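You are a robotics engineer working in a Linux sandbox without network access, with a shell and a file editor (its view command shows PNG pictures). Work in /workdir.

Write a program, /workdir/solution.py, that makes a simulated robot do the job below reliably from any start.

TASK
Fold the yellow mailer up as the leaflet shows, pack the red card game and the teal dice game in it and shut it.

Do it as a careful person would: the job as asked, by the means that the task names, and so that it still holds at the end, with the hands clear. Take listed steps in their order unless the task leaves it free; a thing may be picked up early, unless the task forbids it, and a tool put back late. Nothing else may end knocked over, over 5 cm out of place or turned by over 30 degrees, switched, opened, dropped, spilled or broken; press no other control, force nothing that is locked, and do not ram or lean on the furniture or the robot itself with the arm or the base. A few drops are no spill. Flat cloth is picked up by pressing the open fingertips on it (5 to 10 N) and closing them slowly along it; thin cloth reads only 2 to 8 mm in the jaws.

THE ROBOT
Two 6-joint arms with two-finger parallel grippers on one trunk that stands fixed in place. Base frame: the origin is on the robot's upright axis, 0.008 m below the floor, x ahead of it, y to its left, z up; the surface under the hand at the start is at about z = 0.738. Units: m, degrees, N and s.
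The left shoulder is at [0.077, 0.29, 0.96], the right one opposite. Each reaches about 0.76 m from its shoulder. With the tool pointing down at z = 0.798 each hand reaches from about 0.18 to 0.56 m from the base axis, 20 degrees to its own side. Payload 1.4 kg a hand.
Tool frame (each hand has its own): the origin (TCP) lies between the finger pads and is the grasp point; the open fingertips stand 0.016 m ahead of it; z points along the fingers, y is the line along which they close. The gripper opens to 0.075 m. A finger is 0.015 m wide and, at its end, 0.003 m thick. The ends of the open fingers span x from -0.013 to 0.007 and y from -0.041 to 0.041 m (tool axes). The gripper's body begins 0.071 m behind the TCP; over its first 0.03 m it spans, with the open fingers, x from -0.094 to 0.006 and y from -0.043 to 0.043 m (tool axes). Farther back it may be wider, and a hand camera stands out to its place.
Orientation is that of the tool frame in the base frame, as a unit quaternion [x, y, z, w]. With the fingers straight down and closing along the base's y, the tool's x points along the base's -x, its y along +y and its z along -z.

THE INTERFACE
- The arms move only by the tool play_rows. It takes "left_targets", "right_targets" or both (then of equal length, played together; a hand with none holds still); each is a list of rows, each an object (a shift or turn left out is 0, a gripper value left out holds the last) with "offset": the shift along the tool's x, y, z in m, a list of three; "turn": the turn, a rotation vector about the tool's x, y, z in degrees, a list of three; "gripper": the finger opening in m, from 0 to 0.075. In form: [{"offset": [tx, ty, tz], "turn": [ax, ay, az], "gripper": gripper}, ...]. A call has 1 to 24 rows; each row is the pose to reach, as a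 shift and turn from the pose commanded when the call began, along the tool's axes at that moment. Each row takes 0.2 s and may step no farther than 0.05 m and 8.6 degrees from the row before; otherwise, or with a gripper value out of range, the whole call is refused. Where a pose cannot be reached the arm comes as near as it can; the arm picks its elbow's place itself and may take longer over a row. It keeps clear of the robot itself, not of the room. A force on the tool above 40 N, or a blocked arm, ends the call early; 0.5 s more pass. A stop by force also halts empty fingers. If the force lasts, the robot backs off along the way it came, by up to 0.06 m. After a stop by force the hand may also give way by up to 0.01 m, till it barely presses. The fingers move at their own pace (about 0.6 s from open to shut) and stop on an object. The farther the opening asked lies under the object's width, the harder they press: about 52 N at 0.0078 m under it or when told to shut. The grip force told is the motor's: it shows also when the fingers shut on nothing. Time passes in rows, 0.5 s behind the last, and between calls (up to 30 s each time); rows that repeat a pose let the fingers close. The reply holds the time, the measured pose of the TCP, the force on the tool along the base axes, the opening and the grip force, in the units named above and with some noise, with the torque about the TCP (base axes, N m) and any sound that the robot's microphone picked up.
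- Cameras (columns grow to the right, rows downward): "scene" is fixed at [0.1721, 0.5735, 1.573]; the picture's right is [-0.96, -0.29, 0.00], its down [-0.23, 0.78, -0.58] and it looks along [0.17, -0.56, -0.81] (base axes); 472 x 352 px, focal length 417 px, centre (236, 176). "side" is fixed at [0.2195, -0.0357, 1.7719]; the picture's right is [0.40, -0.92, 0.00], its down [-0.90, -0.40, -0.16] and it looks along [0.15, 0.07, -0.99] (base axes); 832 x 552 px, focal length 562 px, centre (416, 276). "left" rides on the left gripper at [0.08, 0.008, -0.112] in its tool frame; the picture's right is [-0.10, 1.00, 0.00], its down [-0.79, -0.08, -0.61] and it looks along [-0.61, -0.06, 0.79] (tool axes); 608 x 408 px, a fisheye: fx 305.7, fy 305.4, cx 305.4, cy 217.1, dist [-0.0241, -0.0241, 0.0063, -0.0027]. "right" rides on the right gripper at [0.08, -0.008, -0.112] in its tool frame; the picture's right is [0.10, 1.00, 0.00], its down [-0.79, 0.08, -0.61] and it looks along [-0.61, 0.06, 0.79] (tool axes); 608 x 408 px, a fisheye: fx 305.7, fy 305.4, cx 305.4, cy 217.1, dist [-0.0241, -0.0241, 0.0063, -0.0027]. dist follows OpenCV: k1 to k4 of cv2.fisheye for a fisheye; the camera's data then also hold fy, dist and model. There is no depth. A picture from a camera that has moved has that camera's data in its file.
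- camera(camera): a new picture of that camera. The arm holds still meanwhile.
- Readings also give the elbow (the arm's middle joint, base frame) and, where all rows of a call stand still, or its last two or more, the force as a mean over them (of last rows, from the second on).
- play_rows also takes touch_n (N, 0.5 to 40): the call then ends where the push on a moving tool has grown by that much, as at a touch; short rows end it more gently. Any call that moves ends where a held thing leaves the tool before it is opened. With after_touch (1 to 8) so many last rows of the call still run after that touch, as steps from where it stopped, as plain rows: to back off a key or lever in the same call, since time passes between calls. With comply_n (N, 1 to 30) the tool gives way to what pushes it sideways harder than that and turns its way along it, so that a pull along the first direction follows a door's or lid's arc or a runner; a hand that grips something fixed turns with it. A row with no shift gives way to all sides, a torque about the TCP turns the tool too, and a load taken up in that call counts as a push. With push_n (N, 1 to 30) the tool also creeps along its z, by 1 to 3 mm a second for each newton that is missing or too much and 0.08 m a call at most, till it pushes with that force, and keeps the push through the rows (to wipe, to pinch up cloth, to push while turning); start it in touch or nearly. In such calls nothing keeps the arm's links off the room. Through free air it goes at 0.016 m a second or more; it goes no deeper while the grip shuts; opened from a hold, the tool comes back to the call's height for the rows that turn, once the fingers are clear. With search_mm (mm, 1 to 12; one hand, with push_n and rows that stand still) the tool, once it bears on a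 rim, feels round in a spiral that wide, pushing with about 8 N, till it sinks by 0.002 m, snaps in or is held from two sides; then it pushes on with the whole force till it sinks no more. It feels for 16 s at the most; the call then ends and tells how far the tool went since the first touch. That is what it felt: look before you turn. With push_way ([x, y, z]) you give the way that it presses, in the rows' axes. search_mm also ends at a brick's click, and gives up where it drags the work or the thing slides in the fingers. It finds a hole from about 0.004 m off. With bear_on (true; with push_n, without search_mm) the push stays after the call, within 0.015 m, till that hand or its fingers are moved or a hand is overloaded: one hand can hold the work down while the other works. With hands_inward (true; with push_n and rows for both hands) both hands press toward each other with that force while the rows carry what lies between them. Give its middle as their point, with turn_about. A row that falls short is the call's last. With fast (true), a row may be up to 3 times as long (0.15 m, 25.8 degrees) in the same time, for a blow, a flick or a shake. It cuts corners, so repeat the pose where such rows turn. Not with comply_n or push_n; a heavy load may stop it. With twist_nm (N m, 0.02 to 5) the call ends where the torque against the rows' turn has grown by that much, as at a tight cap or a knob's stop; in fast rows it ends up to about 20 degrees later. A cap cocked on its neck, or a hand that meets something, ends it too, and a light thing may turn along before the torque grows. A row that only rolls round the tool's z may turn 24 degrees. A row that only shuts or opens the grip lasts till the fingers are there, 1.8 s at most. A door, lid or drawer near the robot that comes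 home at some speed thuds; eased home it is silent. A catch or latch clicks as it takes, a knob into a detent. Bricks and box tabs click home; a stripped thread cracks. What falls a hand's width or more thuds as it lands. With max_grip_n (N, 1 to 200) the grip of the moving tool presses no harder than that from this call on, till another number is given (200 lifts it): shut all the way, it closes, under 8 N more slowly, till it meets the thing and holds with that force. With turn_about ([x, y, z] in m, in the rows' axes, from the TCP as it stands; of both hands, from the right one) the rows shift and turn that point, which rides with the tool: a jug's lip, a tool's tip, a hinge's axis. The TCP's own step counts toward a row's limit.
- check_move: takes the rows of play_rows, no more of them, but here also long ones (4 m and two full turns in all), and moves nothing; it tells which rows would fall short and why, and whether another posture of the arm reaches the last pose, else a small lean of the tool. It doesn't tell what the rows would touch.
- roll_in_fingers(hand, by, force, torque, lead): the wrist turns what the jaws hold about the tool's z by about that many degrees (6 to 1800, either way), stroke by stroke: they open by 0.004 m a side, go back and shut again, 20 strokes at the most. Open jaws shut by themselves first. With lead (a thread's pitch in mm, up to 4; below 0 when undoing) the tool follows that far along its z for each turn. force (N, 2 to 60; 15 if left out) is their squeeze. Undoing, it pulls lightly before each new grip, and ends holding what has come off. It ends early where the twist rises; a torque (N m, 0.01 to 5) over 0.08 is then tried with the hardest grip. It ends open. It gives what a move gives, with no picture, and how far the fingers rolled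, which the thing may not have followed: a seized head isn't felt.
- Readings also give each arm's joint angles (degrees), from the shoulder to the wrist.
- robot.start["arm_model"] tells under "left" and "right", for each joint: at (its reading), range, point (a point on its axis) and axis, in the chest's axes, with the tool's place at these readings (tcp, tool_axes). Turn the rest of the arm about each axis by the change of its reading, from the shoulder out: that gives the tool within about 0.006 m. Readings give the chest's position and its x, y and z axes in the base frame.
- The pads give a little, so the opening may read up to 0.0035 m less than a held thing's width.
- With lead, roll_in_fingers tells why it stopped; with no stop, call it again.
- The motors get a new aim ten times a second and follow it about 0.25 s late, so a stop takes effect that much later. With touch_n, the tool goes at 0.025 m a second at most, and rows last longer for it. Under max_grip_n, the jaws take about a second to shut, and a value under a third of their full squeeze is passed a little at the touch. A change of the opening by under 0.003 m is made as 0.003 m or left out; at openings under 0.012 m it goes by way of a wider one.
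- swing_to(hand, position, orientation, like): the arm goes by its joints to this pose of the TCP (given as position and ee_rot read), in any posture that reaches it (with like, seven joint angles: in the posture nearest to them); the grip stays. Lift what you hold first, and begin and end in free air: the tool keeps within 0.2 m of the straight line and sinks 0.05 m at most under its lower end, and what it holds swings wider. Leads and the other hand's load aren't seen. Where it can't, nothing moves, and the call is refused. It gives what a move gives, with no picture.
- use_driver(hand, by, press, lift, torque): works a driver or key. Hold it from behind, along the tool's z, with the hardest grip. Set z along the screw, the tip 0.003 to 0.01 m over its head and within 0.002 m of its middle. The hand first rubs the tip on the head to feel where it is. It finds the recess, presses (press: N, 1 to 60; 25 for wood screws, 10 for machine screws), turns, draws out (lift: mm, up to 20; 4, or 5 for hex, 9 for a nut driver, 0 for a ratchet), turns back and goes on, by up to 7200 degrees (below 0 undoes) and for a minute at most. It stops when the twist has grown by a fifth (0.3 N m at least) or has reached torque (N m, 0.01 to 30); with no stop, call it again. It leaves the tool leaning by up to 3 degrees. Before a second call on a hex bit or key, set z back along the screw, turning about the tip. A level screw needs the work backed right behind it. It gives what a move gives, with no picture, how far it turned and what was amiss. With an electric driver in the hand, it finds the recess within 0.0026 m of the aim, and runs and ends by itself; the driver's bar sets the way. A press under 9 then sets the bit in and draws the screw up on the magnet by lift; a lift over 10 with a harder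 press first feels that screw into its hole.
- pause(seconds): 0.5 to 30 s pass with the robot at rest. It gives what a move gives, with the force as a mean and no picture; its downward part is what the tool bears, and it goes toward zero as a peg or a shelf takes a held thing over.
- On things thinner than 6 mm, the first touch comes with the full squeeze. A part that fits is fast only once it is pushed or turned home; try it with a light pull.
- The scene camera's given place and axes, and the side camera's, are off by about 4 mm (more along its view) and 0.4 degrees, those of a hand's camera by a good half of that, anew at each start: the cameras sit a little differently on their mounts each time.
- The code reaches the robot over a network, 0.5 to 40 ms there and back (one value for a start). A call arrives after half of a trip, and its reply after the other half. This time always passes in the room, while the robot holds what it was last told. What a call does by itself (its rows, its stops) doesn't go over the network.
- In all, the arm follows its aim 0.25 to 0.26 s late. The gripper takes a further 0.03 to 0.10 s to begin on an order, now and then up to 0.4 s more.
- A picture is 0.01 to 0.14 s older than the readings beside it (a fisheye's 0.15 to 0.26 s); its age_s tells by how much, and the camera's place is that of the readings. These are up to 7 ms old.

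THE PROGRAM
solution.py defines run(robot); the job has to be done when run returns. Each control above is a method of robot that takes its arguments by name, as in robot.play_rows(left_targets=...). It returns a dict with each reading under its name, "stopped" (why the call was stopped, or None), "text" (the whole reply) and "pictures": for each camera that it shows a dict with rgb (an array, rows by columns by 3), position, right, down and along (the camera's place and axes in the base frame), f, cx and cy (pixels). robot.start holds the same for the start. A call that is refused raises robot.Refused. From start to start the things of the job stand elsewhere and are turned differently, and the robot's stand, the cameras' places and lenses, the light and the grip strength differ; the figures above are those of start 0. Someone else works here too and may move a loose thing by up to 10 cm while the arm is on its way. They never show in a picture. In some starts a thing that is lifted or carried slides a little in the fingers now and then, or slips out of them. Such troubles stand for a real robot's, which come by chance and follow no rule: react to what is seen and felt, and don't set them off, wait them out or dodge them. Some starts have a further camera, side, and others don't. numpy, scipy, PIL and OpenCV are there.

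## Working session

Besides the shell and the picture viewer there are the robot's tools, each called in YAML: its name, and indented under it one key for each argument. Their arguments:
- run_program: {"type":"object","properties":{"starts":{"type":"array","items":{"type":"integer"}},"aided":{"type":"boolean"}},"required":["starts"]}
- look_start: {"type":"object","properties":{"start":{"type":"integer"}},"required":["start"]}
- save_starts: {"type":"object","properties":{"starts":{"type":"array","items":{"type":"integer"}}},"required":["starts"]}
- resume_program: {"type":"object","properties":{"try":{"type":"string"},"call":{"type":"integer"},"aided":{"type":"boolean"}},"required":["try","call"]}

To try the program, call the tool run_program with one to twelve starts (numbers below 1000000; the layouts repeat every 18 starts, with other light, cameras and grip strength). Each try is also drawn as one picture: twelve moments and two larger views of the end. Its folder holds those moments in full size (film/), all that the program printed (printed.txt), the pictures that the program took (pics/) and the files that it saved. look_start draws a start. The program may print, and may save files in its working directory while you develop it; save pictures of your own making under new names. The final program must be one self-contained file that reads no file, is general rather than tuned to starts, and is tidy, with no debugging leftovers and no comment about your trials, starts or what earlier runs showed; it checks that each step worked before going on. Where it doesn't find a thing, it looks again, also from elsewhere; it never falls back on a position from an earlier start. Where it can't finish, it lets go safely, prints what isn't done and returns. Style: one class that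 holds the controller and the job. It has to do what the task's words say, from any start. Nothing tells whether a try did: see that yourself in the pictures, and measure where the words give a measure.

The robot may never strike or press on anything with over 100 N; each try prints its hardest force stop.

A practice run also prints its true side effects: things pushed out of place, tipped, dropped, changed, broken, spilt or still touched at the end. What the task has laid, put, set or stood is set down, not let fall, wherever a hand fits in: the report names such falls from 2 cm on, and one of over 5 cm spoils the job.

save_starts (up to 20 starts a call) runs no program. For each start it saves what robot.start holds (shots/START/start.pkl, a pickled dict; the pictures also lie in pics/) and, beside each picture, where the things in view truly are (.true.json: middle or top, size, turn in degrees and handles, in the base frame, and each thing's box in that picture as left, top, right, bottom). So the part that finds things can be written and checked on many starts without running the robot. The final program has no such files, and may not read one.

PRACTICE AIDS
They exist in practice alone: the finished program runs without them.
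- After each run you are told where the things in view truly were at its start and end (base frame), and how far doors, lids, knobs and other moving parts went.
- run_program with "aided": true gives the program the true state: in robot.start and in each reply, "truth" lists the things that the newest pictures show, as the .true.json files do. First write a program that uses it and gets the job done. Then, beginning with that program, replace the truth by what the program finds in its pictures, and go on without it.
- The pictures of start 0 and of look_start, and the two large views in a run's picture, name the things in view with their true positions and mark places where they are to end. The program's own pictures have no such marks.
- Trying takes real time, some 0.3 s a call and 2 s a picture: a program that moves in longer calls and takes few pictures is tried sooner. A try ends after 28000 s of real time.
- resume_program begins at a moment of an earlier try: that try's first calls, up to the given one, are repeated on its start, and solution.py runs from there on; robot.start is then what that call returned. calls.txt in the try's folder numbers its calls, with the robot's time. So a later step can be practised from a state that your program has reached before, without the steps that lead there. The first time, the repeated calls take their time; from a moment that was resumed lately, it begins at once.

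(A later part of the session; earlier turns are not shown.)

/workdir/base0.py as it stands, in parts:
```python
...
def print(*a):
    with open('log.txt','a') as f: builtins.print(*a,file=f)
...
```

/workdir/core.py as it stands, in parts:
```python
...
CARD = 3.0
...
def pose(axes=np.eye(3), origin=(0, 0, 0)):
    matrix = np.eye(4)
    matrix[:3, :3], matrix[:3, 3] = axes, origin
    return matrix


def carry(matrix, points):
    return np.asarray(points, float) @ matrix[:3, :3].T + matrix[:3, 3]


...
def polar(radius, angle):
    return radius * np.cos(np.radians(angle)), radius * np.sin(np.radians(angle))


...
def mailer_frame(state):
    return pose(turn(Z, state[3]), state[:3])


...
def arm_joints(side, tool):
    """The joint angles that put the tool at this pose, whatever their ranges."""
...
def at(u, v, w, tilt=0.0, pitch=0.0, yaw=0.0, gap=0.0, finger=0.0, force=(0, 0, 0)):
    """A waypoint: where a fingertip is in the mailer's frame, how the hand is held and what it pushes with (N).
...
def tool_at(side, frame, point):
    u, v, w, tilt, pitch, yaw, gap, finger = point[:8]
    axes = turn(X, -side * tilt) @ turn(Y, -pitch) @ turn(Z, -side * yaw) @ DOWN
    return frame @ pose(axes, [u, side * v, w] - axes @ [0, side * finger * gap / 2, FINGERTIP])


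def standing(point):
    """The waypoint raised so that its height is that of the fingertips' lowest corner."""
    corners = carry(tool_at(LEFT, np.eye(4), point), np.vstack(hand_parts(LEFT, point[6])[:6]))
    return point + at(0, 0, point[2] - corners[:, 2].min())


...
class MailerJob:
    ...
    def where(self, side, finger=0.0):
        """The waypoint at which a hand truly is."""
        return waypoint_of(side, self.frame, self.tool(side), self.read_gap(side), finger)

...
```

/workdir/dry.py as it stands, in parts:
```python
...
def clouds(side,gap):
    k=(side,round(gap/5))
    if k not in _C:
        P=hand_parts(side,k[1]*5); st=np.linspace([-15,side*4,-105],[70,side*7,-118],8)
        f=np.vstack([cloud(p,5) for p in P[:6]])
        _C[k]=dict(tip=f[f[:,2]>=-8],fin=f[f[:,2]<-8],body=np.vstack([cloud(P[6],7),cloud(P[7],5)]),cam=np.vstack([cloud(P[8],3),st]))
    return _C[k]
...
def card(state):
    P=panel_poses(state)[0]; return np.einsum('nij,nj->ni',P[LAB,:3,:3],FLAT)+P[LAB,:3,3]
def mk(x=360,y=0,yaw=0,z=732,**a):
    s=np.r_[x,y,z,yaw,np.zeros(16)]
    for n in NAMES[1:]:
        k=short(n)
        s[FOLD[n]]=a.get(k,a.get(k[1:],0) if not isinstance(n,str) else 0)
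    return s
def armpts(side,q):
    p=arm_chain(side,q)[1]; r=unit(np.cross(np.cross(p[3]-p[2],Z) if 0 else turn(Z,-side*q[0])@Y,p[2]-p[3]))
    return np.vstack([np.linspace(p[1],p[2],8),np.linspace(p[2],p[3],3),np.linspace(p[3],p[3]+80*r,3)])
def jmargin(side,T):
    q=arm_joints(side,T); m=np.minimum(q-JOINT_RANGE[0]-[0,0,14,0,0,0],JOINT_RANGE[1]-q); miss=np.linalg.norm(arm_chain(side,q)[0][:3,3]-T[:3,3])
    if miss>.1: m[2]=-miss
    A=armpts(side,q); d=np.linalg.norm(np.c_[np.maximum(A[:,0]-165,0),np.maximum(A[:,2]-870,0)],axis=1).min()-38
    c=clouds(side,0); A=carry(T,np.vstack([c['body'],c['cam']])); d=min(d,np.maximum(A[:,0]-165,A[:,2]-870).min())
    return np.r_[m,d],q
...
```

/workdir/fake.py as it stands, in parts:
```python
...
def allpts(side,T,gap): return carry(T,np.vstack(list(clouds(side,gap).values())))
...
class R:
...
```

```bash
cd /workdir && cat src/p4_job.py src/dev.py e9.py build.py show.sh fake.py dry.py
```

```text
    # ---- The job

    def find_blank(self):
        """Look down on the table from one place after another until the flat blank is found."""
        for side in HAND:
            self.swing(side, at(390, 150, 240, tilt=15, pitch=15, gap=OPEN))
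        for ahead, across in ((390, 0), (450, 0), (390, 110), (390, -110)):
            self.state[:4] = 0, 0, TABLE_GUESS, 0
            self.go({side: [at(ahead, 140 + side * across, 230, tilt=15, pitch=15, gap=OPEN)] for side in HAND})
            views = {side: self.shoot(side) for side in HAND}
            self.state = self.search_table(views.values(), self.state)
            sightings = [(side, self.sight_blank(view)) for side, view in views.items()]
            if all(one for _, one in sightings):
                self.fit_arms(sightings)
                return sightings
        raise RuntimeError('the flat mailer was not found')

    def calibrate(self):
        """View the flat blank from several sides to learn where each hand truly is."""
        for _ in range(3):
            sightings, views = self.find_blank(), {side: [] for side in HAND}
            centre = [np.clip(self.state[0], 310, 390), np.clip(self.state[1], -70, 70), self.state[2]]
            for point in (at(130, 130, 110, 5, 20, 0, OPEN), at(60, 110, 100, 45, 25, -25, OPEN),
                          at(20, 140, 90, 10, 5, 65, OPEN), at(90, 110, 110, 60, 5, 75, OPEN),
                          at(10, 120, 70, 35, 15, 30, OPEN), at(110, 140, 80, 30, 0, -20, OPEN)):
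                self.go({side: [waypoint_of(side, self.frame, tool_at(side, pose(origin=centre), point), OPEN)]
                         for side in HAND})
                for side in HAND:
                    self.learn_lag(side, 0.3)
                    views[side].append(self.shoot(side))
                    sightings.append((side, self.sight_blank(views[side][-1])))
            sightings = [(side, one) for side, one in sightings if one]
            misfit = self.fit_arms(sightings, [(side, tip) for side in HAND for tip in self.sight_fingers(views[side])])
            if len(sightings) >= 12 and misfit.max() < 4:
                return
        raise RuntimeError('the hands could not be calibrated on the blank')

    def pry(self, side, crease, edge, outward, resistance, angle, hold):
        """Get a panel off the table: a fingertip presses end-on against its edge and carries it up by friction."""
        squeeze = pushing(*-(2 * resistance + 1) * outward)
        start = {side: edge + at(*9 * outward, force=-3.5 * Z), -side: hold}
        self.hover(start)
        self.land(start)
        counter = pushing(*0.6 * squeeze[8:] * [-1, 1, 0])
        self.go({side: [edge + squeeze + pushing(w=-3.5), edge + squeeze], -side: [hold + counter]}, step=5)
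        lifted = self.follow(side, [swung(edge + squeeze + pushing(w=resistance * ramp(a, 0, 13)), crease, a)
                                    for a in np.linspace(0, angle, 20)], stride=7)
        self.go({side: [swung(edge, crease, angle * share) for share in (0.9, 0.65, 0.4)]
                 + [swung(edge + at(*14 * outward), crease, 0.4 * angle)], -side: [hold]}, step=8)
        return lifted

    def slide(self, goal):
        """Drag the mailer to another place and turn (x, y, yaw) with two fingertips on its floor."""
        press = standing(at(25, 62, CARD, 30, 0, 50, force=-7 * Z))
        self.hover(dict.fromkeys(HAND, press))
        self.land(dict.fromkeys(HAND, press))
        self.state[[0, 1, 3]] = goal
        self.go({side: [press] for side in HAND}, step=8)
        for _ in range(3):
            self.go({side: [self.target(side) + pushing(*0.12 * (press - self.where(side))[:2])] for side in HAND})
        self.rise(*HAND)

    def lift_lid(self, side):
        """Bend one wing up, and with a finger under it raise the lid and the back wall halfway."""
        edge = standing(at(197, 131.5, 0, 12, 34, gap=50, finger=1))
        self.pry(side, 'wing', edge, Y, 3.7, 50, standing(at(190, 25, CARD, 25, 34, force=-15 * Z)))
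        fork = standing(at(195, 100, 3, 57, 20, gap=50, finger=1))
        self.go({side: [fork + at(0, 48, 22), fork + at(0, 38, 3), fork]}, step=9)
        self.go({side: [self.where(side, 1) * (np.arange(11) < 2) + fork * (np.arange(11) >= 2)]})
        self.rise(-side)
        self.land({-side: standing(at(-15, 20, CARD, 40, 25, 90, force=-17 * Z))})
        self.follow(side, [swung(fork + pushing(0, -0.5, 2.5 * ramp(a, 0, 25)), 'back', a, 0.3)
                           for a in range(0, 96, 5)], stride=22)
        self.go({side: [swung(fork, 'back', a, 0.3) for a in (90, 70, 50, 38)]
                 + [swung(fork + at(0, 55, 20), 'back', 38, 0.3)]}, step=15)
        self.rise(-side)

    def crease_back(self, side, angle):
        """Press the back wall so far over the floor that it springs back to upright."""
        def behind(a, across=62.0, force=(0, 0, 0)):
            return swung(at(184, across, -6, 68, 5, force=force), 'back', a)

        rest = self.state[FOLD['back']]
        hold = standing(at(-25, 25, CARD, 43, 25, 80, force=-17 * Z))
        self.hover({side: behind(rest - 14, 165), -side: hold})
        self.land({-side: hold})
        self.go({side: [behind(rest - 14, 165), behind(rest - 14)]}, step=15)
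        self.follow(side, [behind(a, force=2.8 * ramp(a, rest, rest + 25) * (Z - 0.5 * ramp(a, 70, 110) * X))
                           for a in np.linspace(rest - 14, 122, 20)], stride=22)
        self.go({-side: [unloaded(hold), unloaded(hold) + at(0, 20, 15), unloaded(hold) + at(0, 130, 50)]}, step=15)
        self.follow(side, [behind(a, force=2.8 * (Z - 0.7 * ramp(-a, -175, -135) * X))
                           for a in np.linspace(122, angle, 20)], stride=14)
        self.go({side: [behind(a) for a in np.linspace(angle, 70, 8)] + [behind(70, 165)]}, step=20)

    def raise_front(self, side):
        hold = standing(at(8, 15, CARD, 40, 17, 92, force=-19 * Z))
        self.pry(side, 'front', standing(at(-123, 18, 0, 36, 8, 90, 50, -1)), -X, 5.4, 76, hold)
        self.rise(*HAND, height=70)

    def crease_front(self, side, angle):
        def against(a, effort):
            over = ramp(a, 75, 100)
            force = effort * (Z + np.tan(np.radians(np.clip(98 - a, 0, 55))) * X)
            point = swung(at(-123 + 11 * over, 22, -3, 40, 10, 90, force=force), 'front', a)
            return point + at(0, 0, 5 * ramp(a, 100, 170) - 11 * (1 - over))

        rest = self.state[FOLD['front']]
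        hold = standing(at(37, 20, CARD, 40, 19, 92, force=(-3, 0, -18)))
        self.hover({side: against(rest, 0) + at(-14, 0, 0), -side: hold})
        self.land({-side: hold})
        self.go({side: [against(rest, 0) + at(-14, 0, 0), against(rest, 0)]}, step=12)
        self.follow(side, [against(a, 6 * ramp(a, rest - 5, rest + 25)) for a in np.linspace(rest, angle, 30)])
        self.go({side: [against(a, 0) for a in np.linspace(angle, 85, 7)] + [against(85, 0) + at(-12, 0, 10)]}, step=12)
        self.rise(*HAND, height=70)


import re, pickle, base64, builtins, time, traceback, zlib
np.set_printoptions(suppress=True, precision=1, linewidth=200)
AB={'right outer wall':('outer',-1),'right wall top':('top',-1),'right inner wall':('inner',-1),'left outer wall':('outer',1),'left wall top':('top',1),'left inner wall':('inner',1),'front wall':'front','back wall':'back','left front ear':('front ear',1),'right front ear':('front ear',-1),'left back ear':('back ear',1),'right back ear':('back ear',-1),'lid':'lid','left lid wing':('wing',1),'right lid wing':('wing',-1),'tuck flap':'tuck'}
def short(n): return n if isinstance(n,str) else ('L' if n[1]>0 else 'R')+''.join(w[0] for w in n[0].split())
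def log(*a):
    with open('log.txt','a') as f: builtins.print(re.sub(r'(?<=\S) +',' ',re.sub(r'\[ +','[',' '.join(map(str,a)))),file=f)
def true_angles(r): return {AB[t['name'][14:]]:t['now'] for t in r.get('truth',[]) if 'now' in t and t['name'][14:] in AB}
def true_thing(r,n): return next((t for t in r.get('truth',[]) if t['name']==n),None)
class Counted:
    def __init__(s,robot,n=0): s.r=robot; s.n=n; s.start=robot.start; s.Refused=robot.Refused; s.last=robot.start
    def __getattr__(s,k):
        def f(**kw):
            s.n+=1; o=s.last=getattr(s.r,k)(**kw)
            if o.get('stopped'): log('  STOP',s.n,o['stopped'])
            for key in o:
                if not any(w in key for w in('position','ee_rot','force','moment','width','joint','elbow','chest','time','text','stopped','pictures','truth','taken','stops so')): log('  KEY',s.n,key,str(o[key])[:150])
            return o
        return f
class Dev(MailerJob):
    VERB=False; prev={}
    def __init__(s,robot,saved=None):
        MailerJob.__init__(s,Counted(robot)); s.shots=[]; s.marks={}; s.tag=''
        if saved:
            d=pickle.loads(zlib.decompress(base64.b64decode(saved))); s.robot.n=d.pop('n'); s.__dict__.update(d)
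    def mark(s,name):
        d={k:v for k,v in s.__dict__.items() if k not in('robot','reading','shots','marks','views')}; d['n']=s.robot.n
        s.marks[name]=(s.robot.n,base64.b64encode(zlib.compress(pickle.dumps(d)))); pickle.dump(s.marks,open('marks.pkl','wb')); s.tag=name
        log('== MARK',name,'call',s.robot.n,'t',s.reading['time'],s.truth())
    def truth(s,changes=False):
        r=s.robot.last; m=true_thing(r,'yellow mailer'); A=true_angles(r); d={short(k):f'={A[k]+.001:.0f}' for k in NAMES if k in A}
        if m: d['M']=f"{np.round(np.array(m['centre'])*1000).astype(int)} {m['yaw']+90:.0f}"+(f" tilt{m['tilt']}" if m['tilt'] else '')
        o=' '.join(k+v for k,v in d.items() if v!=(Dev.prev.get(k,'=0') if changes else '=0')); Dev.prev.update(d); return o
    def note(s,tag,*sides,finger=0):
        log(tag,*[f"{HAND[h][0]}{s.where(h,finger)[:3]} e{(s.where(h,finger)-s.target(h,finger))[:3]} g{s.read_gap(h):.1f}" for h in sides],s.truth())
    def shoot(s,side):
        v=MailerJob.shoot(s,side)
        s.shots.append(dict(side=side,tag=s.tag,n=s.robot.n,lens=v['lens'],reading={k:x for k,x in s.reading.items() if k not in('pictures','text')},truth=s.robot.last.get('truth'),state=s.state.copy(),error={k:x.copy() for k,x in s.error.items()}))
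        return v
    def fit_arms(s,x,f=()):
        t=time.process_time(); m=MailerJob.fit_arms(s,x,f); log('fit',m,s.state[:4],len(f))
        if len(x)>2: log('  L',s.error[1],'\n  R',s.error[-1])
        return m
    def tlook(s,subject=(10,0,30),eye=(-120,240,270)):
        s.go({h:[viewpoint(eye,subject)] for h in HAND},step=40); V=[]
        for h in HAND:
            s.learn_lag(h,.2); V.append(s.shoot(h))
            for k,a in true_angles(s.robot.last).items(): s.state[FOLD[k]]=a
        sp=np.zeros(20); sp[[0,1,3]]=20,20,8
        st,res=s.align(V,s.state,sp,np.r_[1.5,1.5,1.5,.3,.3,.3],(30,20,12,8,5,3,3)); log('look',st[:4],'d',(st-s.state)[[0,1,3]],'%.2f %d'%s.agreement(res),s.truth()); s.state=st
    def go(s,paths,step=25.,**kw):
        o=MailerJob.go(s,paths,step,**kw)
        if s.VERB:
            log(f' {s.robot.n}',*[f"{HAND[h][0]}{np.round(s.where(h,p[-1][7])[:3]).astype(int)} e{np.round((s.where(h,p[-1][7])-p[-1])[:3]).astype(int)} F{s.felt(h)} g{s.read_gap(h):.0f}" for h,p in paths.items()],s.truth(True))
        return o
    trace=[]
    def play(s,plan,**kw):
        o=MailerJob.play(s,plan,**kw)
        for h in plan: Dev.trace.append(dict(n=s.robot.n,h=h,ok=o,rows=np.array([arm_joints(h,t) for t,_ in plan[h]]),q=s.read_joints(h),aim=s.aim[h].copy(),force=s.force[h].copy(),head=s.heading[h].copy(),tag=s.tag,ft=s.reading[HAND[h]+'_ft_force']))
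        return o
    def steps(s,side,path,tag='',**kw):
        for p in path:
            s.go({side:[p]},**kw); s.note(f'  {tag}',side,finger=p[7])
def run(robot):
    j=Dev(robot,SAVED)
    try: experiment(j)
    except Exception: log(traceback.format_exc())
    log('END t',j.reading['time'],'calls',j.robot.n,j.truth())
    pickle.dump(Dev.trace,open('trace.pkl','wb')); pickle.dump(j.shots,open('shots.pkl','wb'))
def both(*p): return {h:list(p) for h in HAND}
def tframe(j):
    m=true_thing(j.robot.last,'yellow mailer'); j.state[:2]=np.array(m['centre'][:2])*1000; j.state[3]=m['yaw']+90
def experiment(j):
    W=-1; j.VERB=True
    j.lift_lid(W); j.VERB=False; j.state[FOLD['back']]=42; j.tlook(); j.mark('half')
    j.slide((412,-20,-5)); j.tlook(); j.mark('work')
    j.VERB=True; j.crease_back(W,163); j.VERB=False; j.state[FOLD['back']]=82; j.tlook(); j.mark('back')
    j.VERB=True; j.raise_front(W); j.VERB=False; j.state[FOLD['front']]=35; j.tlook(); j.mark('front1')
    if j.state[FOLD['front']]<20: return
    j.VERB=True; j.crease_front(W,174); j.VERB=False; j.state[FOLD['front']]=88; j.tlook(); j.mark('front')
"""build.py exp.py [try mark]  -> solution.py (dev);  build.py final"""
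import sys,glob,pickle
core=''.join(open(f).read() for f in sorted(glob.glob('/workdir/src/p*.py')))
open('/workdir/core.py','w').write(core+open('/workdir/src/dev.py').read())
if len(sys.argv)>1 and sys.argv[1]=='final':
    open('/workdir/solution.py','w').write(core.rstrip()+'\n\n\ndef run(robot):\n    MailerJob(robot).run()\n')
elif len(sys.argv)>1:
    saved=None
    if len(sys.argv)>2:
        n,saved=pickle.load(open(f'/workdir/runs/{sys.argv[2]}/marks.pkl','rb'))[sys.argv[3]]; print('resume',sys.argv[2],'call',n)
    open('/workdir/solution.py','w').write(core+open('/workdir/src/dev.py').read()+f'SAVED={saved!r}\n'+open(sys.argv[1]).read())
d=$(./last.sh); cut -c1-${1:-170} $d/log.txt; python - <<P
import cv2,glob
f=cv2.imread('$d/film.png'); cv2.imwrite('v/end.png',f[600:]); cv2.imwrite('v/film.png',f)
P
"""fake.py exp.py try mark : dry run, prints per call the least hand-hand clearance (commanded) and joint/keep-out margin"""
import sys,os
from dry import *
import core
def allpts(side,T,gap): return carry(T,np.vstack(list(clouds(side,gap).values())))
def between(T,g):
    A,B=allpts(1,T[1],g[1]),allpts(-1,T[-1],g[-1]); a,b=armpts(1,arm_joints(1,T[1])),armpts(-1,arm_joints(-1,T[-1])); tB,tb=cKDTree(B),cKDTree(b)
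    return min(tB.query(A)[0].min(),tB.query(a)[0].min()-38,tb.query(A)[0].min()-38,tb.query(a)[0].min()-76)
class Fake(Dev):
    worst=[]; THR=25
    def read_tool(s,side): return arm_chain(side,s.aim[side])[0] if hasattr(s,'aim') else tool_at(side,np.eye(4),at(300,130,990))
    def read_gap(s,side): return s.gap[side]
    def give(s,side): return np.zeros(6)
    def mark(s,n): print('mark',n)
    def learn_lag(s,*a): pass
    def tlook(s,subject=(10,0,30),eye=(-120,240,270)): s.go({h:[viewpoint(eye,subject)] for h in HAND},step=40)
    def play(s,plan,**kw):
        s.robot.n+=1; d=[];m=[]
        for k in range(len(next(iter(plan.values())))):
            for h in plan: s.command[h]=plan[h][k][0]; m.append(jmargin(h,s.command[h])[0])
            if k%2==0 or k==len(plan[h])-1: d.append(between(s.command,s.gap))
        m=np.min(m,0)
        if min(d)<s.THR or m.min()<5: print('call',s.robot.n,'hands %.0f at %d/%d'%(min(d),np.argmin(d),len(d)),'margin %.0f'%m.min(),'bsepyrC'[m.argmin()],*[np.round(s.target(h)[:7]).astype(int) for h in plan])
        return True
class R:
    start={'time':0}; Refused=Exception
    def pause(s,**k): return {'time':0}
def fake(run=None,mark=None):
    return Fake(R(),pickle.load(open(f'runs/{run}/marks.pkl','rb'))[mark][1] if run else None)
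core.log=lambda *a:None
import collections
def true_angles(r): return collections.defaultdict(lambda:90)
if __name__=='__main__':
    j=fake(*sys.argv[2:4]); log=core.log; tframe=lambda j:None
    if len(sys.argv)>4: Fake.THR=float(sys.argv[4])
    exec(open(sys.argv[1]).read()); experiment(j)
def gapto(side,p,st,skip=('floor',)):
    T=tool_at(side,mailer_frame(st),p); keep=~np.isin(LAB,[NAMES.index(n) for n in skip]); t=cKDTree(card(st)[keep])
    return min(t.query(allpts(side,T,p[6]))[0].min(),t.query(armpts(side,arm_joints(side,T)))[0].min()-33)-1.5
def cmd(j,side,p): j.heading[side][:]=0; return j.lead(side,p)[0]
"""dry run of motion code: reach and clearance of every row"""
from core import *
from scipy.spatial import cKDTree
def cloud(part,n=4):
    t=np.linspace(0,1,n)[:,None,None,None]; return np.unique(np.round((part[:,None]*t+part[None]*(1-t)).reshape(-1,3),1),axis=0)
_C={}
def clouds(side,gap):
    k=(side,round(gap/5))
    if k not in _C:
        P=hand_parts(side,k[1]*5); st=np.linspace([-15,side*4,-105],[70,side*7,-118],8)
        f=np.vstack([cloud(p,5) for p in P[:6]])
        _C[k]=dict(tip=f[f[:,2]>=-8],fin=f[f[:,2]<-8],body=np.vstack([cloud(P[6],7),cloud(P[7],5)]),cam=np.vstack([cloud(P[8],3),st]))
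    return _C[k]
g=np.stack(np.meshgrid(np.arange(-126,304,3.),np.arange(-219,220,3.),[1.5],indexing='ij'),-1).reshape(-1,3)
lab=CHART[(g[:,0]*2+640).astype(int),(g[:,1]*2+640).astype(int)]; FLAT=np.vstack([g[lab>=0],RIM_PLACE]); LAB=np.r_[lab[lab>=0],RIM_PANEL]
def card(state):
    P=panel_poses(state)[0]; return np.einsum('nij,nj->ni',P[LAB,:3,:3],FLAT)+P[LAB,:3,3]
def mk(x=360,y=0,yaw=0,z=732,**a):
    s=np.r_[x,y,z,yaw,np.zeros(16)]
    for n in NAMES[1:]:
        k=short(n)
        s[FOLD[n]]=a.get(k,a.get(k[1:],0) if not isinstance(n,str) else 0)
    return s
def armpts(side,q):
    p=arm_chain(side,q)[1]; r=unit(np.cross(np.cross(p[3]-p[2],Z) if 0 else turn(Z,-side*q[0])@Y,p[2]-p[3]))
    return np.vstack([np.linspace(p[1],p[2],8),np.linspace(p[2],p[3],3),np.linspace(p[3],p[3]+80*r,3)])
def jmargin(side,T):
    q=arm_joints(side,T); m=np.minimum(q-JOINT_RANGE[0]-[0,0,14,0,0,0],JOINT_RANGE[1]-q); miss=np.linalg.norm(arm_chain(side,q)[0][:3,3]-T[:3,3])
    if miss>.1: m[2]=-miss
    A=armpts(side,q); d=np.linalg.norm(np.c_[np.maximum(A[:,0]-165,0),np.maximum(A[:,2]-870,0)],axis=1).min()-38
    c=clouds(side,0); A=carry(T,np.vstack([c['body'],c['cam']])); d=min(d,np.maximum(A[:,0]-165,A[:,2]-870).min())
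    return np.r_[m,d],q
def clear(side,point,state,other=None):
    F=mailer_frame(state); T=tool_at(side,F,point); tree=cKDTree(card(state)); o=''
    C={k:carry(T,v) for k,v in clouds(side,point[6]).items()}
    for k,v in C.items():
        d,i=tree.query(v); a=d.argmin(); o+=f' {k}:{d[a]-1.5:.0f}{short(NAMES[LAB[i[a]]])}'
    m,q=jmargin(side,T); A=armpts(side,q); d,i=tree.query(A); o+=f' arm:{d.min()-38:.0f}'
    o+=f" low:{min(C[k][:,2].min() for k in('fin','body','cam'))-state[2]:.0f}/{A[:,2].min()-38-state[2]:.0f}"
    if other is not None:
        T2=tool_at(-side,F,other); t2=cKDTree(carry(T2,np.vstack(list(clouds(-side,other[6]).values())))); B=armpts(-side,arm_joints(-side,T2)); al=np.vstack(list(C.values()))
        o+=f" other:{min(t2.query(al)[0].min(),t2.query(A)[0].min()-38,cKDTree(B).query(al)[0].min()-38,cKDTree(B).query(A)[0].min()-76):.0f}"
    print(np.round(point[:7]).astype(int),o,'q',np.round(q).astype(int))
def reach(name,path,xs=(280,320,360,400,440),ys=(-60,0,60),z=730):
    o=f'{name:10s}'
    for x in xs:
        o+=f' |{x}:'
        for y in ys:
            m=np.min([jmargin(1,tool_at(1,mailer_frame(mk(x,y,0,z)),p))[0] for p in path],0); o+=f" {m.min():3.0f}{'absepyrC'[1:][m.argmin()]}"
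    print(o)
```

```bash
cd /workdir && cat src/p3_vis.py e5.py fr.py offl.py lib_dev.py last.sh
```

```text
    # ---- Seeing the mailer

    def shoot(self, side):
        """A picture from a hand camera, with its corrected pose, its yellow parts and the robot masked out."""
        lens = self.robot.camera(camera=HAND[side])['pictures'][HAND[side]]
        given = pose(np.c_[lens['right'], lens['down'], lens['along']], 1000 * np.asarray(lens['position']))
        given[:3, :3] = Rotation.from_matrix(given[:3, :3]).as_matrix()
        mount = np.linalg.inv(self.read_tool(side)) @ given
        view = {'lens': lens, 'mount': mount, 'joints': self.read_joints(side),
                'pose': self.tool(side) @ nudged(mount, self.error[side][11:])}
        red, green, blue = cv2.split(cv2.GaussianBlur(lens['rgb'].astype(np.float32), (0, 0), 0.8) + 4)
        view['colours'] = red, green, blue
        view['yellow'] = ramp(1 - blue / green, 0.4, 0.52) * ramp(green / red, 0.55, 0.63)
        view['chroma'] = green - blue
        view['shade'] = np.log(red + green)
        view['hidden'] = self.robot_mask(view, side)
        return view

    def robot_mask(self, view, owner):
        """Where the hands and the other arm stand in a hand camera's picture, or its lens shows nothing."""
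        lens = view['lens']
        mask = np.ones(lens['rgb'].shape[:2], np.uint8)
        cv2.circle(mask, (int(lens['cx']), int(lens['cy'])), int(0.94 * lens['f']), 0, -1)
        for side in HAND:
            parts = hand_parts(side, self.read_gap(side))
            parts = [carry(self.tool(side), part) for part in (parts[:-1] if side == owner else parts)]
            if side != owner:
                joints = arm_chain(side, self.read_joints(side))[1]
                joints.append(joints[-1] + 85 * unit((joints[-1] - joints[0]) * [1, 1, 0]))
                around = 52 * np.r_[np.eye(3), -np.eye(3)]
                parts += [np.r_[a + around, b + around] for a, b in zip(joints, joints[1:])]
            for part in parts:
                points = (part[:, None] + part[None]).reshape(-1, 3) / 2
                points = points[unit(points - view['pose'][:3, 3]) @ view['pose'][:3, 2] > 0.1]
                if len(points):
                    cv2.fillConvexPoly(mask, cv2.convexHull(project(view, points).astype(np.int32)), 1)
        return cv2.dilate(mask, np.ones((17, 17), np.uint8)).astype(np.float32)

    @staticmethod
    def visible_rims(view, poses, chosen=slice(None)):
        """The samples of the panels' rims that should show as edges in a view."""
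        panel, eye = RIM_PANEL[chosen], view['pose'][:3, 3]
        axes = poses[panel, :3, :3]
        place = np.einsum('nij,nj->ni', axes, RIM_PLACE[chosen]) + poses[panel, :3, 3]
        outward, face = np.einsum('nij,nj->ni', axes, RIM_OUTWARD[chosen]), axes[:, :, 2]
        across = unit(np.cross(place - eye, np.cross(face, outward)))
        across *= np.sign((across * outward).sum(1, keepdims=True))
        distance = np.linalg.norm(place - eye, axis=1)
        inner, inner_reach = first_hit(poses, eye, unit(place - 2 * across - eye))
        outer, outer_reach = first_hit(poses, eye, unit(place + 3.5 * across - eye))
        parallel = np.abs((poses[outer, :3, 2] * face).sum(1)) > 0.9
        keep = (inner == panel) & ((outer < 0) | (~parallel & (outer_reach > distance - 8)))
        place = place + face * np.sign(((eye - place) * face).sum(1, keepdims=True)) * CARD / 2
        pixel = project(view, place)
        keep &= sample(view['hidden'], pixel, 1.0) < 0.5
        place, across, pixel = place[keep], across[keep], pixel[keep]
        along = unit(project(view, place + np.cross(face, outward)[keep]) - pixel)
        normal = along[:, ::-1] * [1, -1]
        scale = ((project(view, place + across) - pixel) * normal).sum(1)
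        return {'panel': panel[keep], 'place': place, 'across': across, 'pixel': pixel, 'scale': np.abs(scale),
                'normal': normal * np.sign(scale)[:, None], 'outline': outer[keep] < 0}

    @staticmethod
    def edge_strength(view, rims, span):
        """How much like the expected edge the picture looks at each half pixel across each rim sample."""
        offsets = np.arange(-span - 3, span + 3.1, 0.5)
        pixels = rims['pixel'][:, None] + offsets[:, None] * rims['normal'][:, None]
        yellow, chroma, shade = (sample(view[key], pixels) for key in ('yellow', 'chroma', 'shade'))
        seen = sample(view['hidden'], pixels, 1.0) < 0.5
        inside, outside = yellow[:, :-12], yellow[:, 12:]
        drop = (chroma[:, 3:-9] - chroma[:, 9:-3]) / (np.maximum(chroma, 0).max(1, keepdims=True) + 10)
        outline = np.maximum(drop, 0) * inside * (1 - outside)
        inner = np.tanh(5 * np.abs(shade[:, 3:-9] - shade[:, 9:-3])) * inside * outside
        return offsets[6:-6], np.where(rims['outline'][:, None], outline, inner) * seen[:, :-12] * seen[:, 12:]

    def align(self, views, state, spread, slack, spans):
        """Fit the mailer's state, and the views' poses, to the edges in the pictures.

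        spread and slack say how far the state and a view's pose may be off; spans are the pixels searched
        in each pass. Gives the state, and for each view its fitted pose, that pose's weight and the rims.
        """
        free = np.flatnonzero(spread)
        prior = 1 / np.r_[spread[free], np.tile(slack, len(views))] ** 2
        change, fitted, results = np.zeros(len(prior)), state.copy(), []
        for span in spans:
            poses, pivots, axes = panel_poses(fitted)
            rows, misses, weights, results = [], [], [], []
            for k, view in enumerate(views):
                own = slice(len(free) + 6 * k, len(free) + 6 * k + 6)
                view = dict(view, pose=nudged(view['pose'], change[own]))
                rims = self.visible_rims(view, poses)
                offsets, strength = self.edge_strength(view, rims, span)
                best = (strength * np.exp(-0.5 * (offsets / span) ** 2)).argmax(1)
                near = strength ** 2 * (np.abs(offsets - offsets[best][:, None]) < 1.1) + 1e-12
                rims['miss'] = near @ offsets / near.sum(1)
                rims['found'] = strength[np.arange(len(best)), best] > 0.25
                push = rims['across'] * rims['scale'][:, None]
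                swings = np.radians(np.einsum('npi,ni->np', np.cross(axes, rims['place'][:, None] - pivots), push))
                row = np.zeros((len(push), len(prior)))
                row[:, :len(free)] = np.c_[push, swings * MOVED_BY[rims['panel']]][:, free]
                row[:, own] = -np.c_[push, np.radians(np.cross(rims['place'] - view['pose'][:3, 3], push))]
                rows.append(row)
                misses.append(rims['miss'])
                weights.append(rims['found'] * np.where(rims['outline'], 0.5, 0.1))
                results.append({'own': own, 'rims': rims})
            rows, misses, weights = np.vstack(rows), np.concatenate(misses), np.concatenate(weights)
            step = np.zeros(len(prior))
            for width in span * np.array([0.6, 0.4, 0.25, 0.25]):
                weighted = rows.T * weights / (1 + ((misses - rows @ step) / width) ** 2) ** 2 * min(1, 5 / span)
                step = np.linalg.solve(weighted @ rows + np.diag(prior), weighted @ misses - prior * change)
            change += step
            fitted[free] = state[free] + change[:len(free)]
            for view, result in zip(views, results):
                own = result['own']
                result.update(pose=nudged(view['pose'], change[own]), weight=weighted[own] @ rows[:, own])
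        return fitted, results

    @staticmethod
    def agreement(results, panels=None, within=1.5):
        """The share of the expected edge samples that lie on an edge in the pictures, and their number."""
        hits = []
        for rims in (result['rims'] for result in results):
            counted = rims['outline'] if panels is None else np.isin(rims['panel'], [NAMES.index(p) for p in panels])
            hits += list((rims['found'] & (np.abs(rims['miss']) < within))[counted])
        return sum(hits) / max(len(hits), 1), sum(hits)

    def search_table(self, views, state):
        """Place the mailer, folded as in state, where the pictures show yellow over the table."""
        cell = 6.0
        grid = np.stack(np.meshgrid(np.arange(-200, 1000, cell), np.arange(-750, 750, cell), [state[2]],
                                    indexing='ij'), -1)[:, :, 0]
        evidence = np.zeros(grid.shape[:2], np.float32)
        for view in views:
            pixels = project(view, grid)
            evidence += (2 * sample(view['yellow'], pixels) - 1) * (sample(view['hidden'], pixels, 1.0) < 0.5)
        patch = np.stack(np.meshgrid(*[np.arange(-52, 53) * cell] * 2, [0.0], indexing='ij'), -1)[:, :, 0]
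        best, found = -np.inf, state.copy()
        for yaw in range(-180, 180, 3):
            flat = np.clip(patch @ turn(Z, yaw) * 2 + 640, 0, 1279).astype(int)
            shape = (CHART[flat[..., 0], flat[..., 1]] >= 0).astype(np.float32)
            _, score, _, (column, row) = cv2.minMaxLoc(cv2.matchTemplate(evidence, shape, cv2.TM_CCORR))
            if score > best:
                best, found[:3], found[3] = score, grid[row + 52, column + 52], yaw
        return found

    def sight_blank(self, view):
        """The camera's pose as the flat blank's outline tells it, or None if that outline isn't seen."""
        _, results = self.align([view], self.state, np.zeros(len(self.state)), np.r_[25, 25, 25, 5, 5, 5],
                                (45, 45, 35, 25, 18, 12, 8, 5, 3, 3))
        share, count = self.agreement(results)
        if share < 0.6 or count < 70:
            return None
        floor = np.diag([0.7, 0.7, 0.7, 0.17, 0.17, 0.17]) ** 2
        doubt = np.linalg.inv(results[0]['weight'] + 1e-6 * np.eye(6)) + floor
        return {'joints': view['joints'], 'mount': view['mount'], 'weight': np.linalg.cholesky(np.linalg.inv(doubt)).T,
                'seen': np.linalg.inv(self.frame) @ results[0]['pose']}

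    @staticmethod
    def sight_fingers(views):
        """A corner of each open fingertip, and the pixel where it shows in the hand's own pictures."""
        zoom, view, found = 4, dict(views[0], pose=views[0]['mount']), []
        chroma = np.mean([one['chroma'] for one in views], 0)
        for jaw in (1, -1):
            outline = np.array([(6, 37.7, 16), (6, 40.4, 16), (6, 43.8, -6), (-27, 37.8, -6), (-5, 37.8, 16)])
            pixels = project(view, outline * [1, jaw, 1])
            shape = np.ones((24 * zoom, 28 * zoom), np.float32)
            cv2.fillPoly(shape, [np.round((pixels - pixels[0] + [14, 8]) * zoom).astype(np.int32)], 0)
            window = cv2.resize(cv2.getRectSubPix(chroma, (80, 80), pixels[0].tolist()), None, fx=zoom, fy=zoom)
            _, score, _, place = cv2.minMaxLoc(cv2.matchTemplate(window, shape, cv2.TM_CCOEFF_NORMED))
            if score > 0.85:
                found.append((view, outline[0] * [1, jaw, 1], pixels[0] + (np.array(place) + 0.5) / zoom - [26, 32]))
        return found

    def fit_arms(self, sightings, fingertips=()):
        """Find both arms' errors and the blank's place from the cameras' poses over the blank."""
        def unpack(x):
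            return {side: ARM_ERROR + part * ARM_SPREAD for side, part in zip(HAND, np.split(x[4:], 2))}

        def misfit(x):
            error, frame, out = unpack(x), mailer_frame(x), [x[4:]]
            for side, (view, corner, pixel) in fingertips:
                out.append((project(dict(view, pose=nudged(view['mount'], error[side][11:])), corner) - pixel) / 0.5)
            for side, one in sightings:
                camera = true_tool(side, one['joints'], error[side]) @ nudged(one['mount'], error[side][11:])
                out.append(one['weight'] @ difference(camera, frame @ one['seen']))
            return np.concatenate(out)

        start = np.concatenate([self.state[:4]] + [(self.error[side] - ARM_ERROR) / ARM_SPREAD for side in HAND])
        result = least_squares(misfit, start, method='lm', ftol=1e-4)
        self.state[:4], self.error = result.x[:4], unpack(result.x)
        return np.sqrt(np.mean(result.fun[-6 * len(sightings):].reshape(-1, 6) ** 2, axis=1))

def experiment(j):
    j.calibrate(); j.mark('cal')
    p=standing(at(90,157,0,5,15,0,30,1))
    j.go(both(p+at(0,0,80),p+at(0,0,12)))
    j.go(both(p+pushing(w=-1.5)),step=10)
    j.go(both(p+at(0,-8.5,0,force=(0,-2,-1.5)),p+at(0,-8.5,0,force=(0,-5,-1.5))),step=5)
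    P=[]
    for a in (10,20,35,50):
        c,s=polar(58.5,a); P.append(p+at(0,c-67,s,a/2,force=(0,-4.5+a/25,0)))
    def A(): a=true_angles(j.robot.last); return '%.0f/%.0f'%(a.get(('back ear',1),-99),a.get(('back ear',-1),-99))
    j.go(both(*P),step=6); o=A()
    j.go(both(p+at(0,c-67,s,a/2),p+at(0,5,s,a/2),at(90,158,25,45,15,0,0,1)),step=12); o+='>'+A()
    def arc(a,r=42):
        c,s=polar(1,a); return at(88,90+r*c+4*s,1.5+r*s-4*c,np.interp(a,(60,150),(45,15)),10)
    cur=30
    for top in (90,130,160,185):
        j.go(both(*[arc(a) for a in np.linspace(cur,top,8)]),step=10); t=np.array([0,*polar(1,top+90)])
        o+='  '+A()+'(%.0f)'%np.mean([(j.target(h)-j.where(h))[:3]@t for h in HAND])
        cur=top*.4; j.go(both(*[arc(a) for a in np.linspace(top,cur,6)],arc(cur,66)),step=15); o+='>'+A()
    log(o); j.mark('ears')
"""fr.py [run dir] i j k ... : crop of film moments -> v/fr.png"""
import sys,glob,cv2,numpy as np,subprocess
a=sys.argv[1:]; d=a.pop(0) if a and not a[0].lstrip('-').isdigit() else subprocess.getoutput('./last.sh')
F=sorted(glob.glob(d+'/film/*')); print([f.split('/')[-1] for f in F] if not a else '')
I=[cv2.imread(F[int(i)]) for i in a]
if I:
    h,w=I[0].shape[:2]; I=[i[int(h*.2):int(h*.85),int(w*.2):int(w*.8)] for i in I]; print(h,w)
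    while len(I)>3 and len(I)%3: I.append(I[0]*0)
    cv2.imwrite('v/fr.png',np.vstack([np.hstack(I[k:k+3]) for k in range(0,len(I),3)]))
"""offline helpers: replay saved shots, fake robot with reach/clearance checks"""
from core import *
import core
class Fake:
    Refused=RuntimeError
    def __init__(s,reading=None,lens=None): s.start=reading; s.lens=lens
    def camera(s,camera): return {'pictures':{camera:s.lens}}
def replay(sh):
    j=MailerJob(Fake(sh['reading'],sh['lens'])); j.state=sh['state'].copy(); j.error=sh['error']
    return j,j.shoot(sh['side'])
def draw(view,state,res=None,scale=1):
    im=np.ascontiguousarray(view['lens']['rgb'][...,::-1]).copy(); im[view['hidden']>.5]=im[view['hidden']>.5]*.7+(40,0,0)
    im=cv2.resize(im,None,fx=scale,fy=scale,interpolation=cv2.INTER_CUBIC)
    r=res['rims'] if res else MailerJob.visible_rims(view,panel_poses(state)[0])
    for i,p in enumerate(r['pixel']):
        ok=res is None or (r['found'][i] and abs(r['miss'][i])<2)
        cv2.circle(im,tuple(((p+.5)*scale).astype(int).tolist()),1,((0,255,0) if r['outline'][i] else (255,0,0)) if ok else (0,0,255),-1)
    return im
def sheet(ims,cols,name='v/m.png',scale=1):
    ims=list(ims); ims+=[ims[0]*0]*(-len(ims)%cols)
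    o=np.vstack([np.hstack(ims[i:i+cols]) for i in range(0,len(ims),cols)]); cv2.imwrite('/workdir/'+name,cv2.resize(o,None,fx=scale,fy=scale,interpolation=cv2.INTER_AREA))
import numpy as np, cv2, json, glob, pickle
def load(s):
    st=pickle.load(open(f'/workdir/shots/{s}/start.pkl','rb'))
    d={}
    for f in glob.glob(f'/workdir/shots/{s}/pics/*.true.json'):
        for t in json.load(open(f))['things']:
            d[t['name']]=t
    return st,d
def project(c,P):
    P=np.asarray(P,float)-np.array(c['position'])
    x=P@np.array(c['right']);y=P@np.array(c['down']);z=P@np.array(c['along'])
    if c.get('model')=='fisheye':
        r=np.hypot(x,y)+1e-12; th=np.arctan2(r,z); k=c['dist']
        td=th*(1+k[0]*th**2+k[1]*th**4+k[2]*th**6+k[3]*th**8)
        return np.stack([c['cx']+c['f']*td*x/r,c['cy']+c['fy']*td*y/r],-1)
    return np.stack([c['cx']+c['f']*x/z,c['cy']+c.get('fy',c['f'])*y/z],-1)
#!/bin/sh
ls -d /workdir/runs/* | tail -1
```

View /workdir/start0/pics/000_side.png

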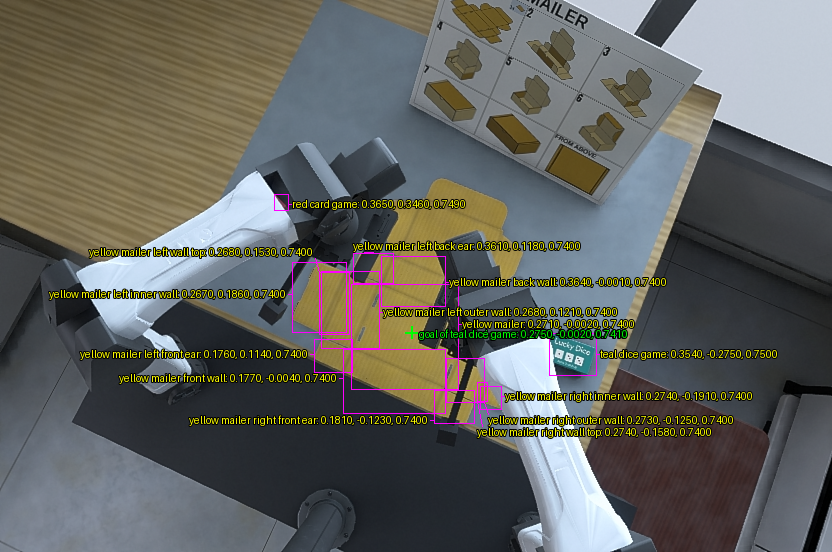

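View /workdir/runs/035_start3/film.png

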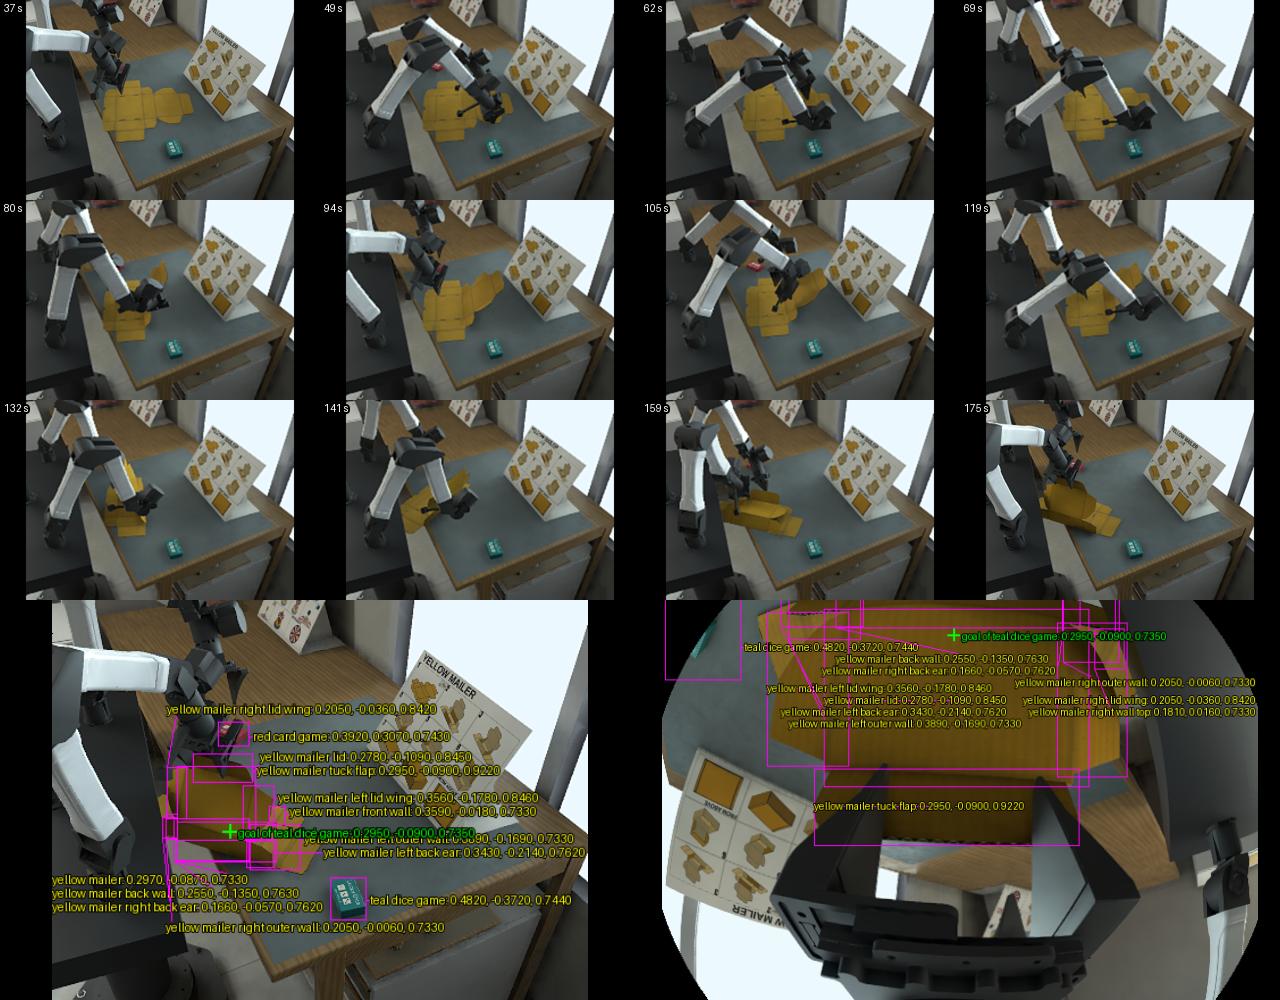

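```bash
cd /workdir
cat > opt.py <<'E'
"""orientation search: best(point,state,other,...)"""
from fake import *
import itertools
def score(p,tree,st,other=None,places=((385,-35),(385,35),(420,-35),(420,35)),slope=.22,ot=None):
    T=tool_at(1,mailer_frame(st),p); L=np.vstack(list(clouds(1,p[6]).values()))[::2]; P=carry(T,L); far=16-L[:,2]
    need=np.minimum(16,slope*far); k=far>14
    d,i=tree.query(P[k]); c=(d-1.5)/need[k]; o={'card':c.min()}
    loc=carry(np.linalg.inv(mailer_frame(st)),P[k]); o['low']=((loc[:,2]-np.where(np.abs(loc[:,1])>225,25,0))/need[k]).min()
    m=[];a=[]
    for x,y in places:
        sh=np.r_[x-st[0],y-st[1],0]; mm,q=jmargin(1,pose(origin=sh)@T); m.append(mm.min()); a.append(tree.query(armpts(1,q)-sh)[0].min()-35)
    o['joint']=min(m)/12; o['arm']=min(a)/18
    if ot is not None: o['other']=min(ot[0].query(P)[0].min(),ot[1].query(P)[0].min()-38,ot[1].query(armpts(1,arm_joints(1,T)))[0].min()-76,ot[0].query(armpts(1,arm_joints(1,T)))[0].min()-38)/20
    return o
def setup(st,other):
    ot=None
    if other is not None:
        T=tool_at(-1,mailer_frame(st),other); ot=cKDTree(allpts(-1,T,other[6])),cKDTree(armpts(-1,arm_joints(-1,T)))
    return cKDTree(card(st)),ot
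def rate(p,st,other=None,**k):
    tree,ot=setup(st,other); o=score(p,tree,st,ot=ot,**k); print(np.round(p[:7]).astype(int),' '.join(f'{a}{b:.1f}' for a,b in o.items()))
def best(p,st,other=None,tilts=range(0,71,10),pitches=range(-30,51,10),yaws=range(-45,136,15),n=3,**k):
    tree,ot=setup(st,other); R=[]
    for o in itertools.product(tilts,pitches,yaws):
        q=p.copy(); q[3:6]=o; s=score(q,tree,st,ot=ot,**k); R.append((min(s.values()),o,min(s,key=s.get)))
    R.sort(reverse=True); print(np.round(p[:3]).astype(int),' '.join(f'{o}:{s:.1f}{w}' for s,o,w in R[:n]))
E
cat > t.py <<'E'
from opt import *
H=standing(at(25,25,CARD,42,20,90))
st=mk(400,0,0,front=90,back=85)
print('holder'); best(at(25,25,7),st,n=8); rate(H,st)
for e,sg in (('Lbe',1),('Lfe',-1)):
  print(e)
  for a in (-10,45,90,130,165):
    st=mk(400,0,0,front=90,back=85,**{'Lbe':85,e:max(a,0)}); c,s=polar(1,a)
    best(at(sg*(65-44*s+6*c),90+44*c+6*s,22),st,H,n=6,tilts=range(10,71,10),pitches=range(-30,41,10),yaws=range(0,136,22))
E
python build.py; time python t.py
```

```text
holder
[25 25  7] (0, 20, 90):1.3card (10, 20, 90):1.3card (0, 40, 0):1.2card (20, 20, 90):1.2card (10, 40, 0):1.2card (20, 40, 0):1.1card (10, 40, 15):1.1card (20, 40, 15):1.0card
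[25 25  8 42 20 90  0] card0.9 low1.5 joint3.5 arm1.7
Lbe
[ 79 132  22] (40, -10, 22):1.1joint (40, -10, 44):1.0card (40, -10, 0):0.9joint (50, -10, 44):0.8low (50, 0, 0):0.8card (50, -10, 22):0.8joint
[ 38 125  22] (50, -10, 0):1.6low (50, 0, 0):1.5card (50, -10, 22):1.0card (40, 0, 0):0.9card (50, 10, 22):0.8card (50, 10, 0):0.7card
[21 96 22] (40, 40, 0):1.7card (50, 30, 0):1.4card (30, 40, 22):1.3card (30, 40, 0):1.3card (50, 40, 0):1.3card (60, 10, 0):1.1card
[27 66 22] (50, 20, 110):1.2card (40, 20, 110):1.1other (40, 10, 132):1.1card (50, 40, 0):1.1card (20, 40, 0):1.0card (50, 10, 110):1.0card
[48 49 22] (50, 20, 132):0.7card (50, 30, 110):0.6other (60, 20, 132):0.6card (50, 20, 88):0.5card (50, 20, 110):0.5card (40, 20, 88):0.4card
Lfe
[-79 132  22] (10, 20, 88):2.0card (30, 10, 88):2.0card (20, 10, 110):1.8card (10, 20, 110):1.8joint (20, 10, 88):1.7card (10, 10, 110):1.7card
[-38 125  22] (40, 30, 0):1.6joint (50, 20, 0):1.6low (50, 30, 0):1.5low (50, 10, 0):1.4card (30, 20, 132):1.4joint (40, 20, 110):1.4card
[-21  96  22] (40, 20, 22):2.1card (40, 20, 0):2.0card (50, 20, 22):2.0low (50, 20, 0):1.8card (40, 30, 0):1.7card (40, 30, 22):1.7card
[-27  66  22] (50, 10, 44):1.0card (60, 20, 0):1.0card (50, 10, 66):0.9low (60, 20, 22):0.8low (40, 10, 44):0.8card (40, 10, 22):0.7card
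[-48  49  22] (70, 0, 0):0.1card (30, 0, 66):0.0card (50, 0, 0):0.0arm (60, 20, 132):-0.0card (20, 0, 88):-0.0card (70, -10, 22):-0.0card
real	0m20.653s
user	0m20.719s
sys	0m0.060s
```

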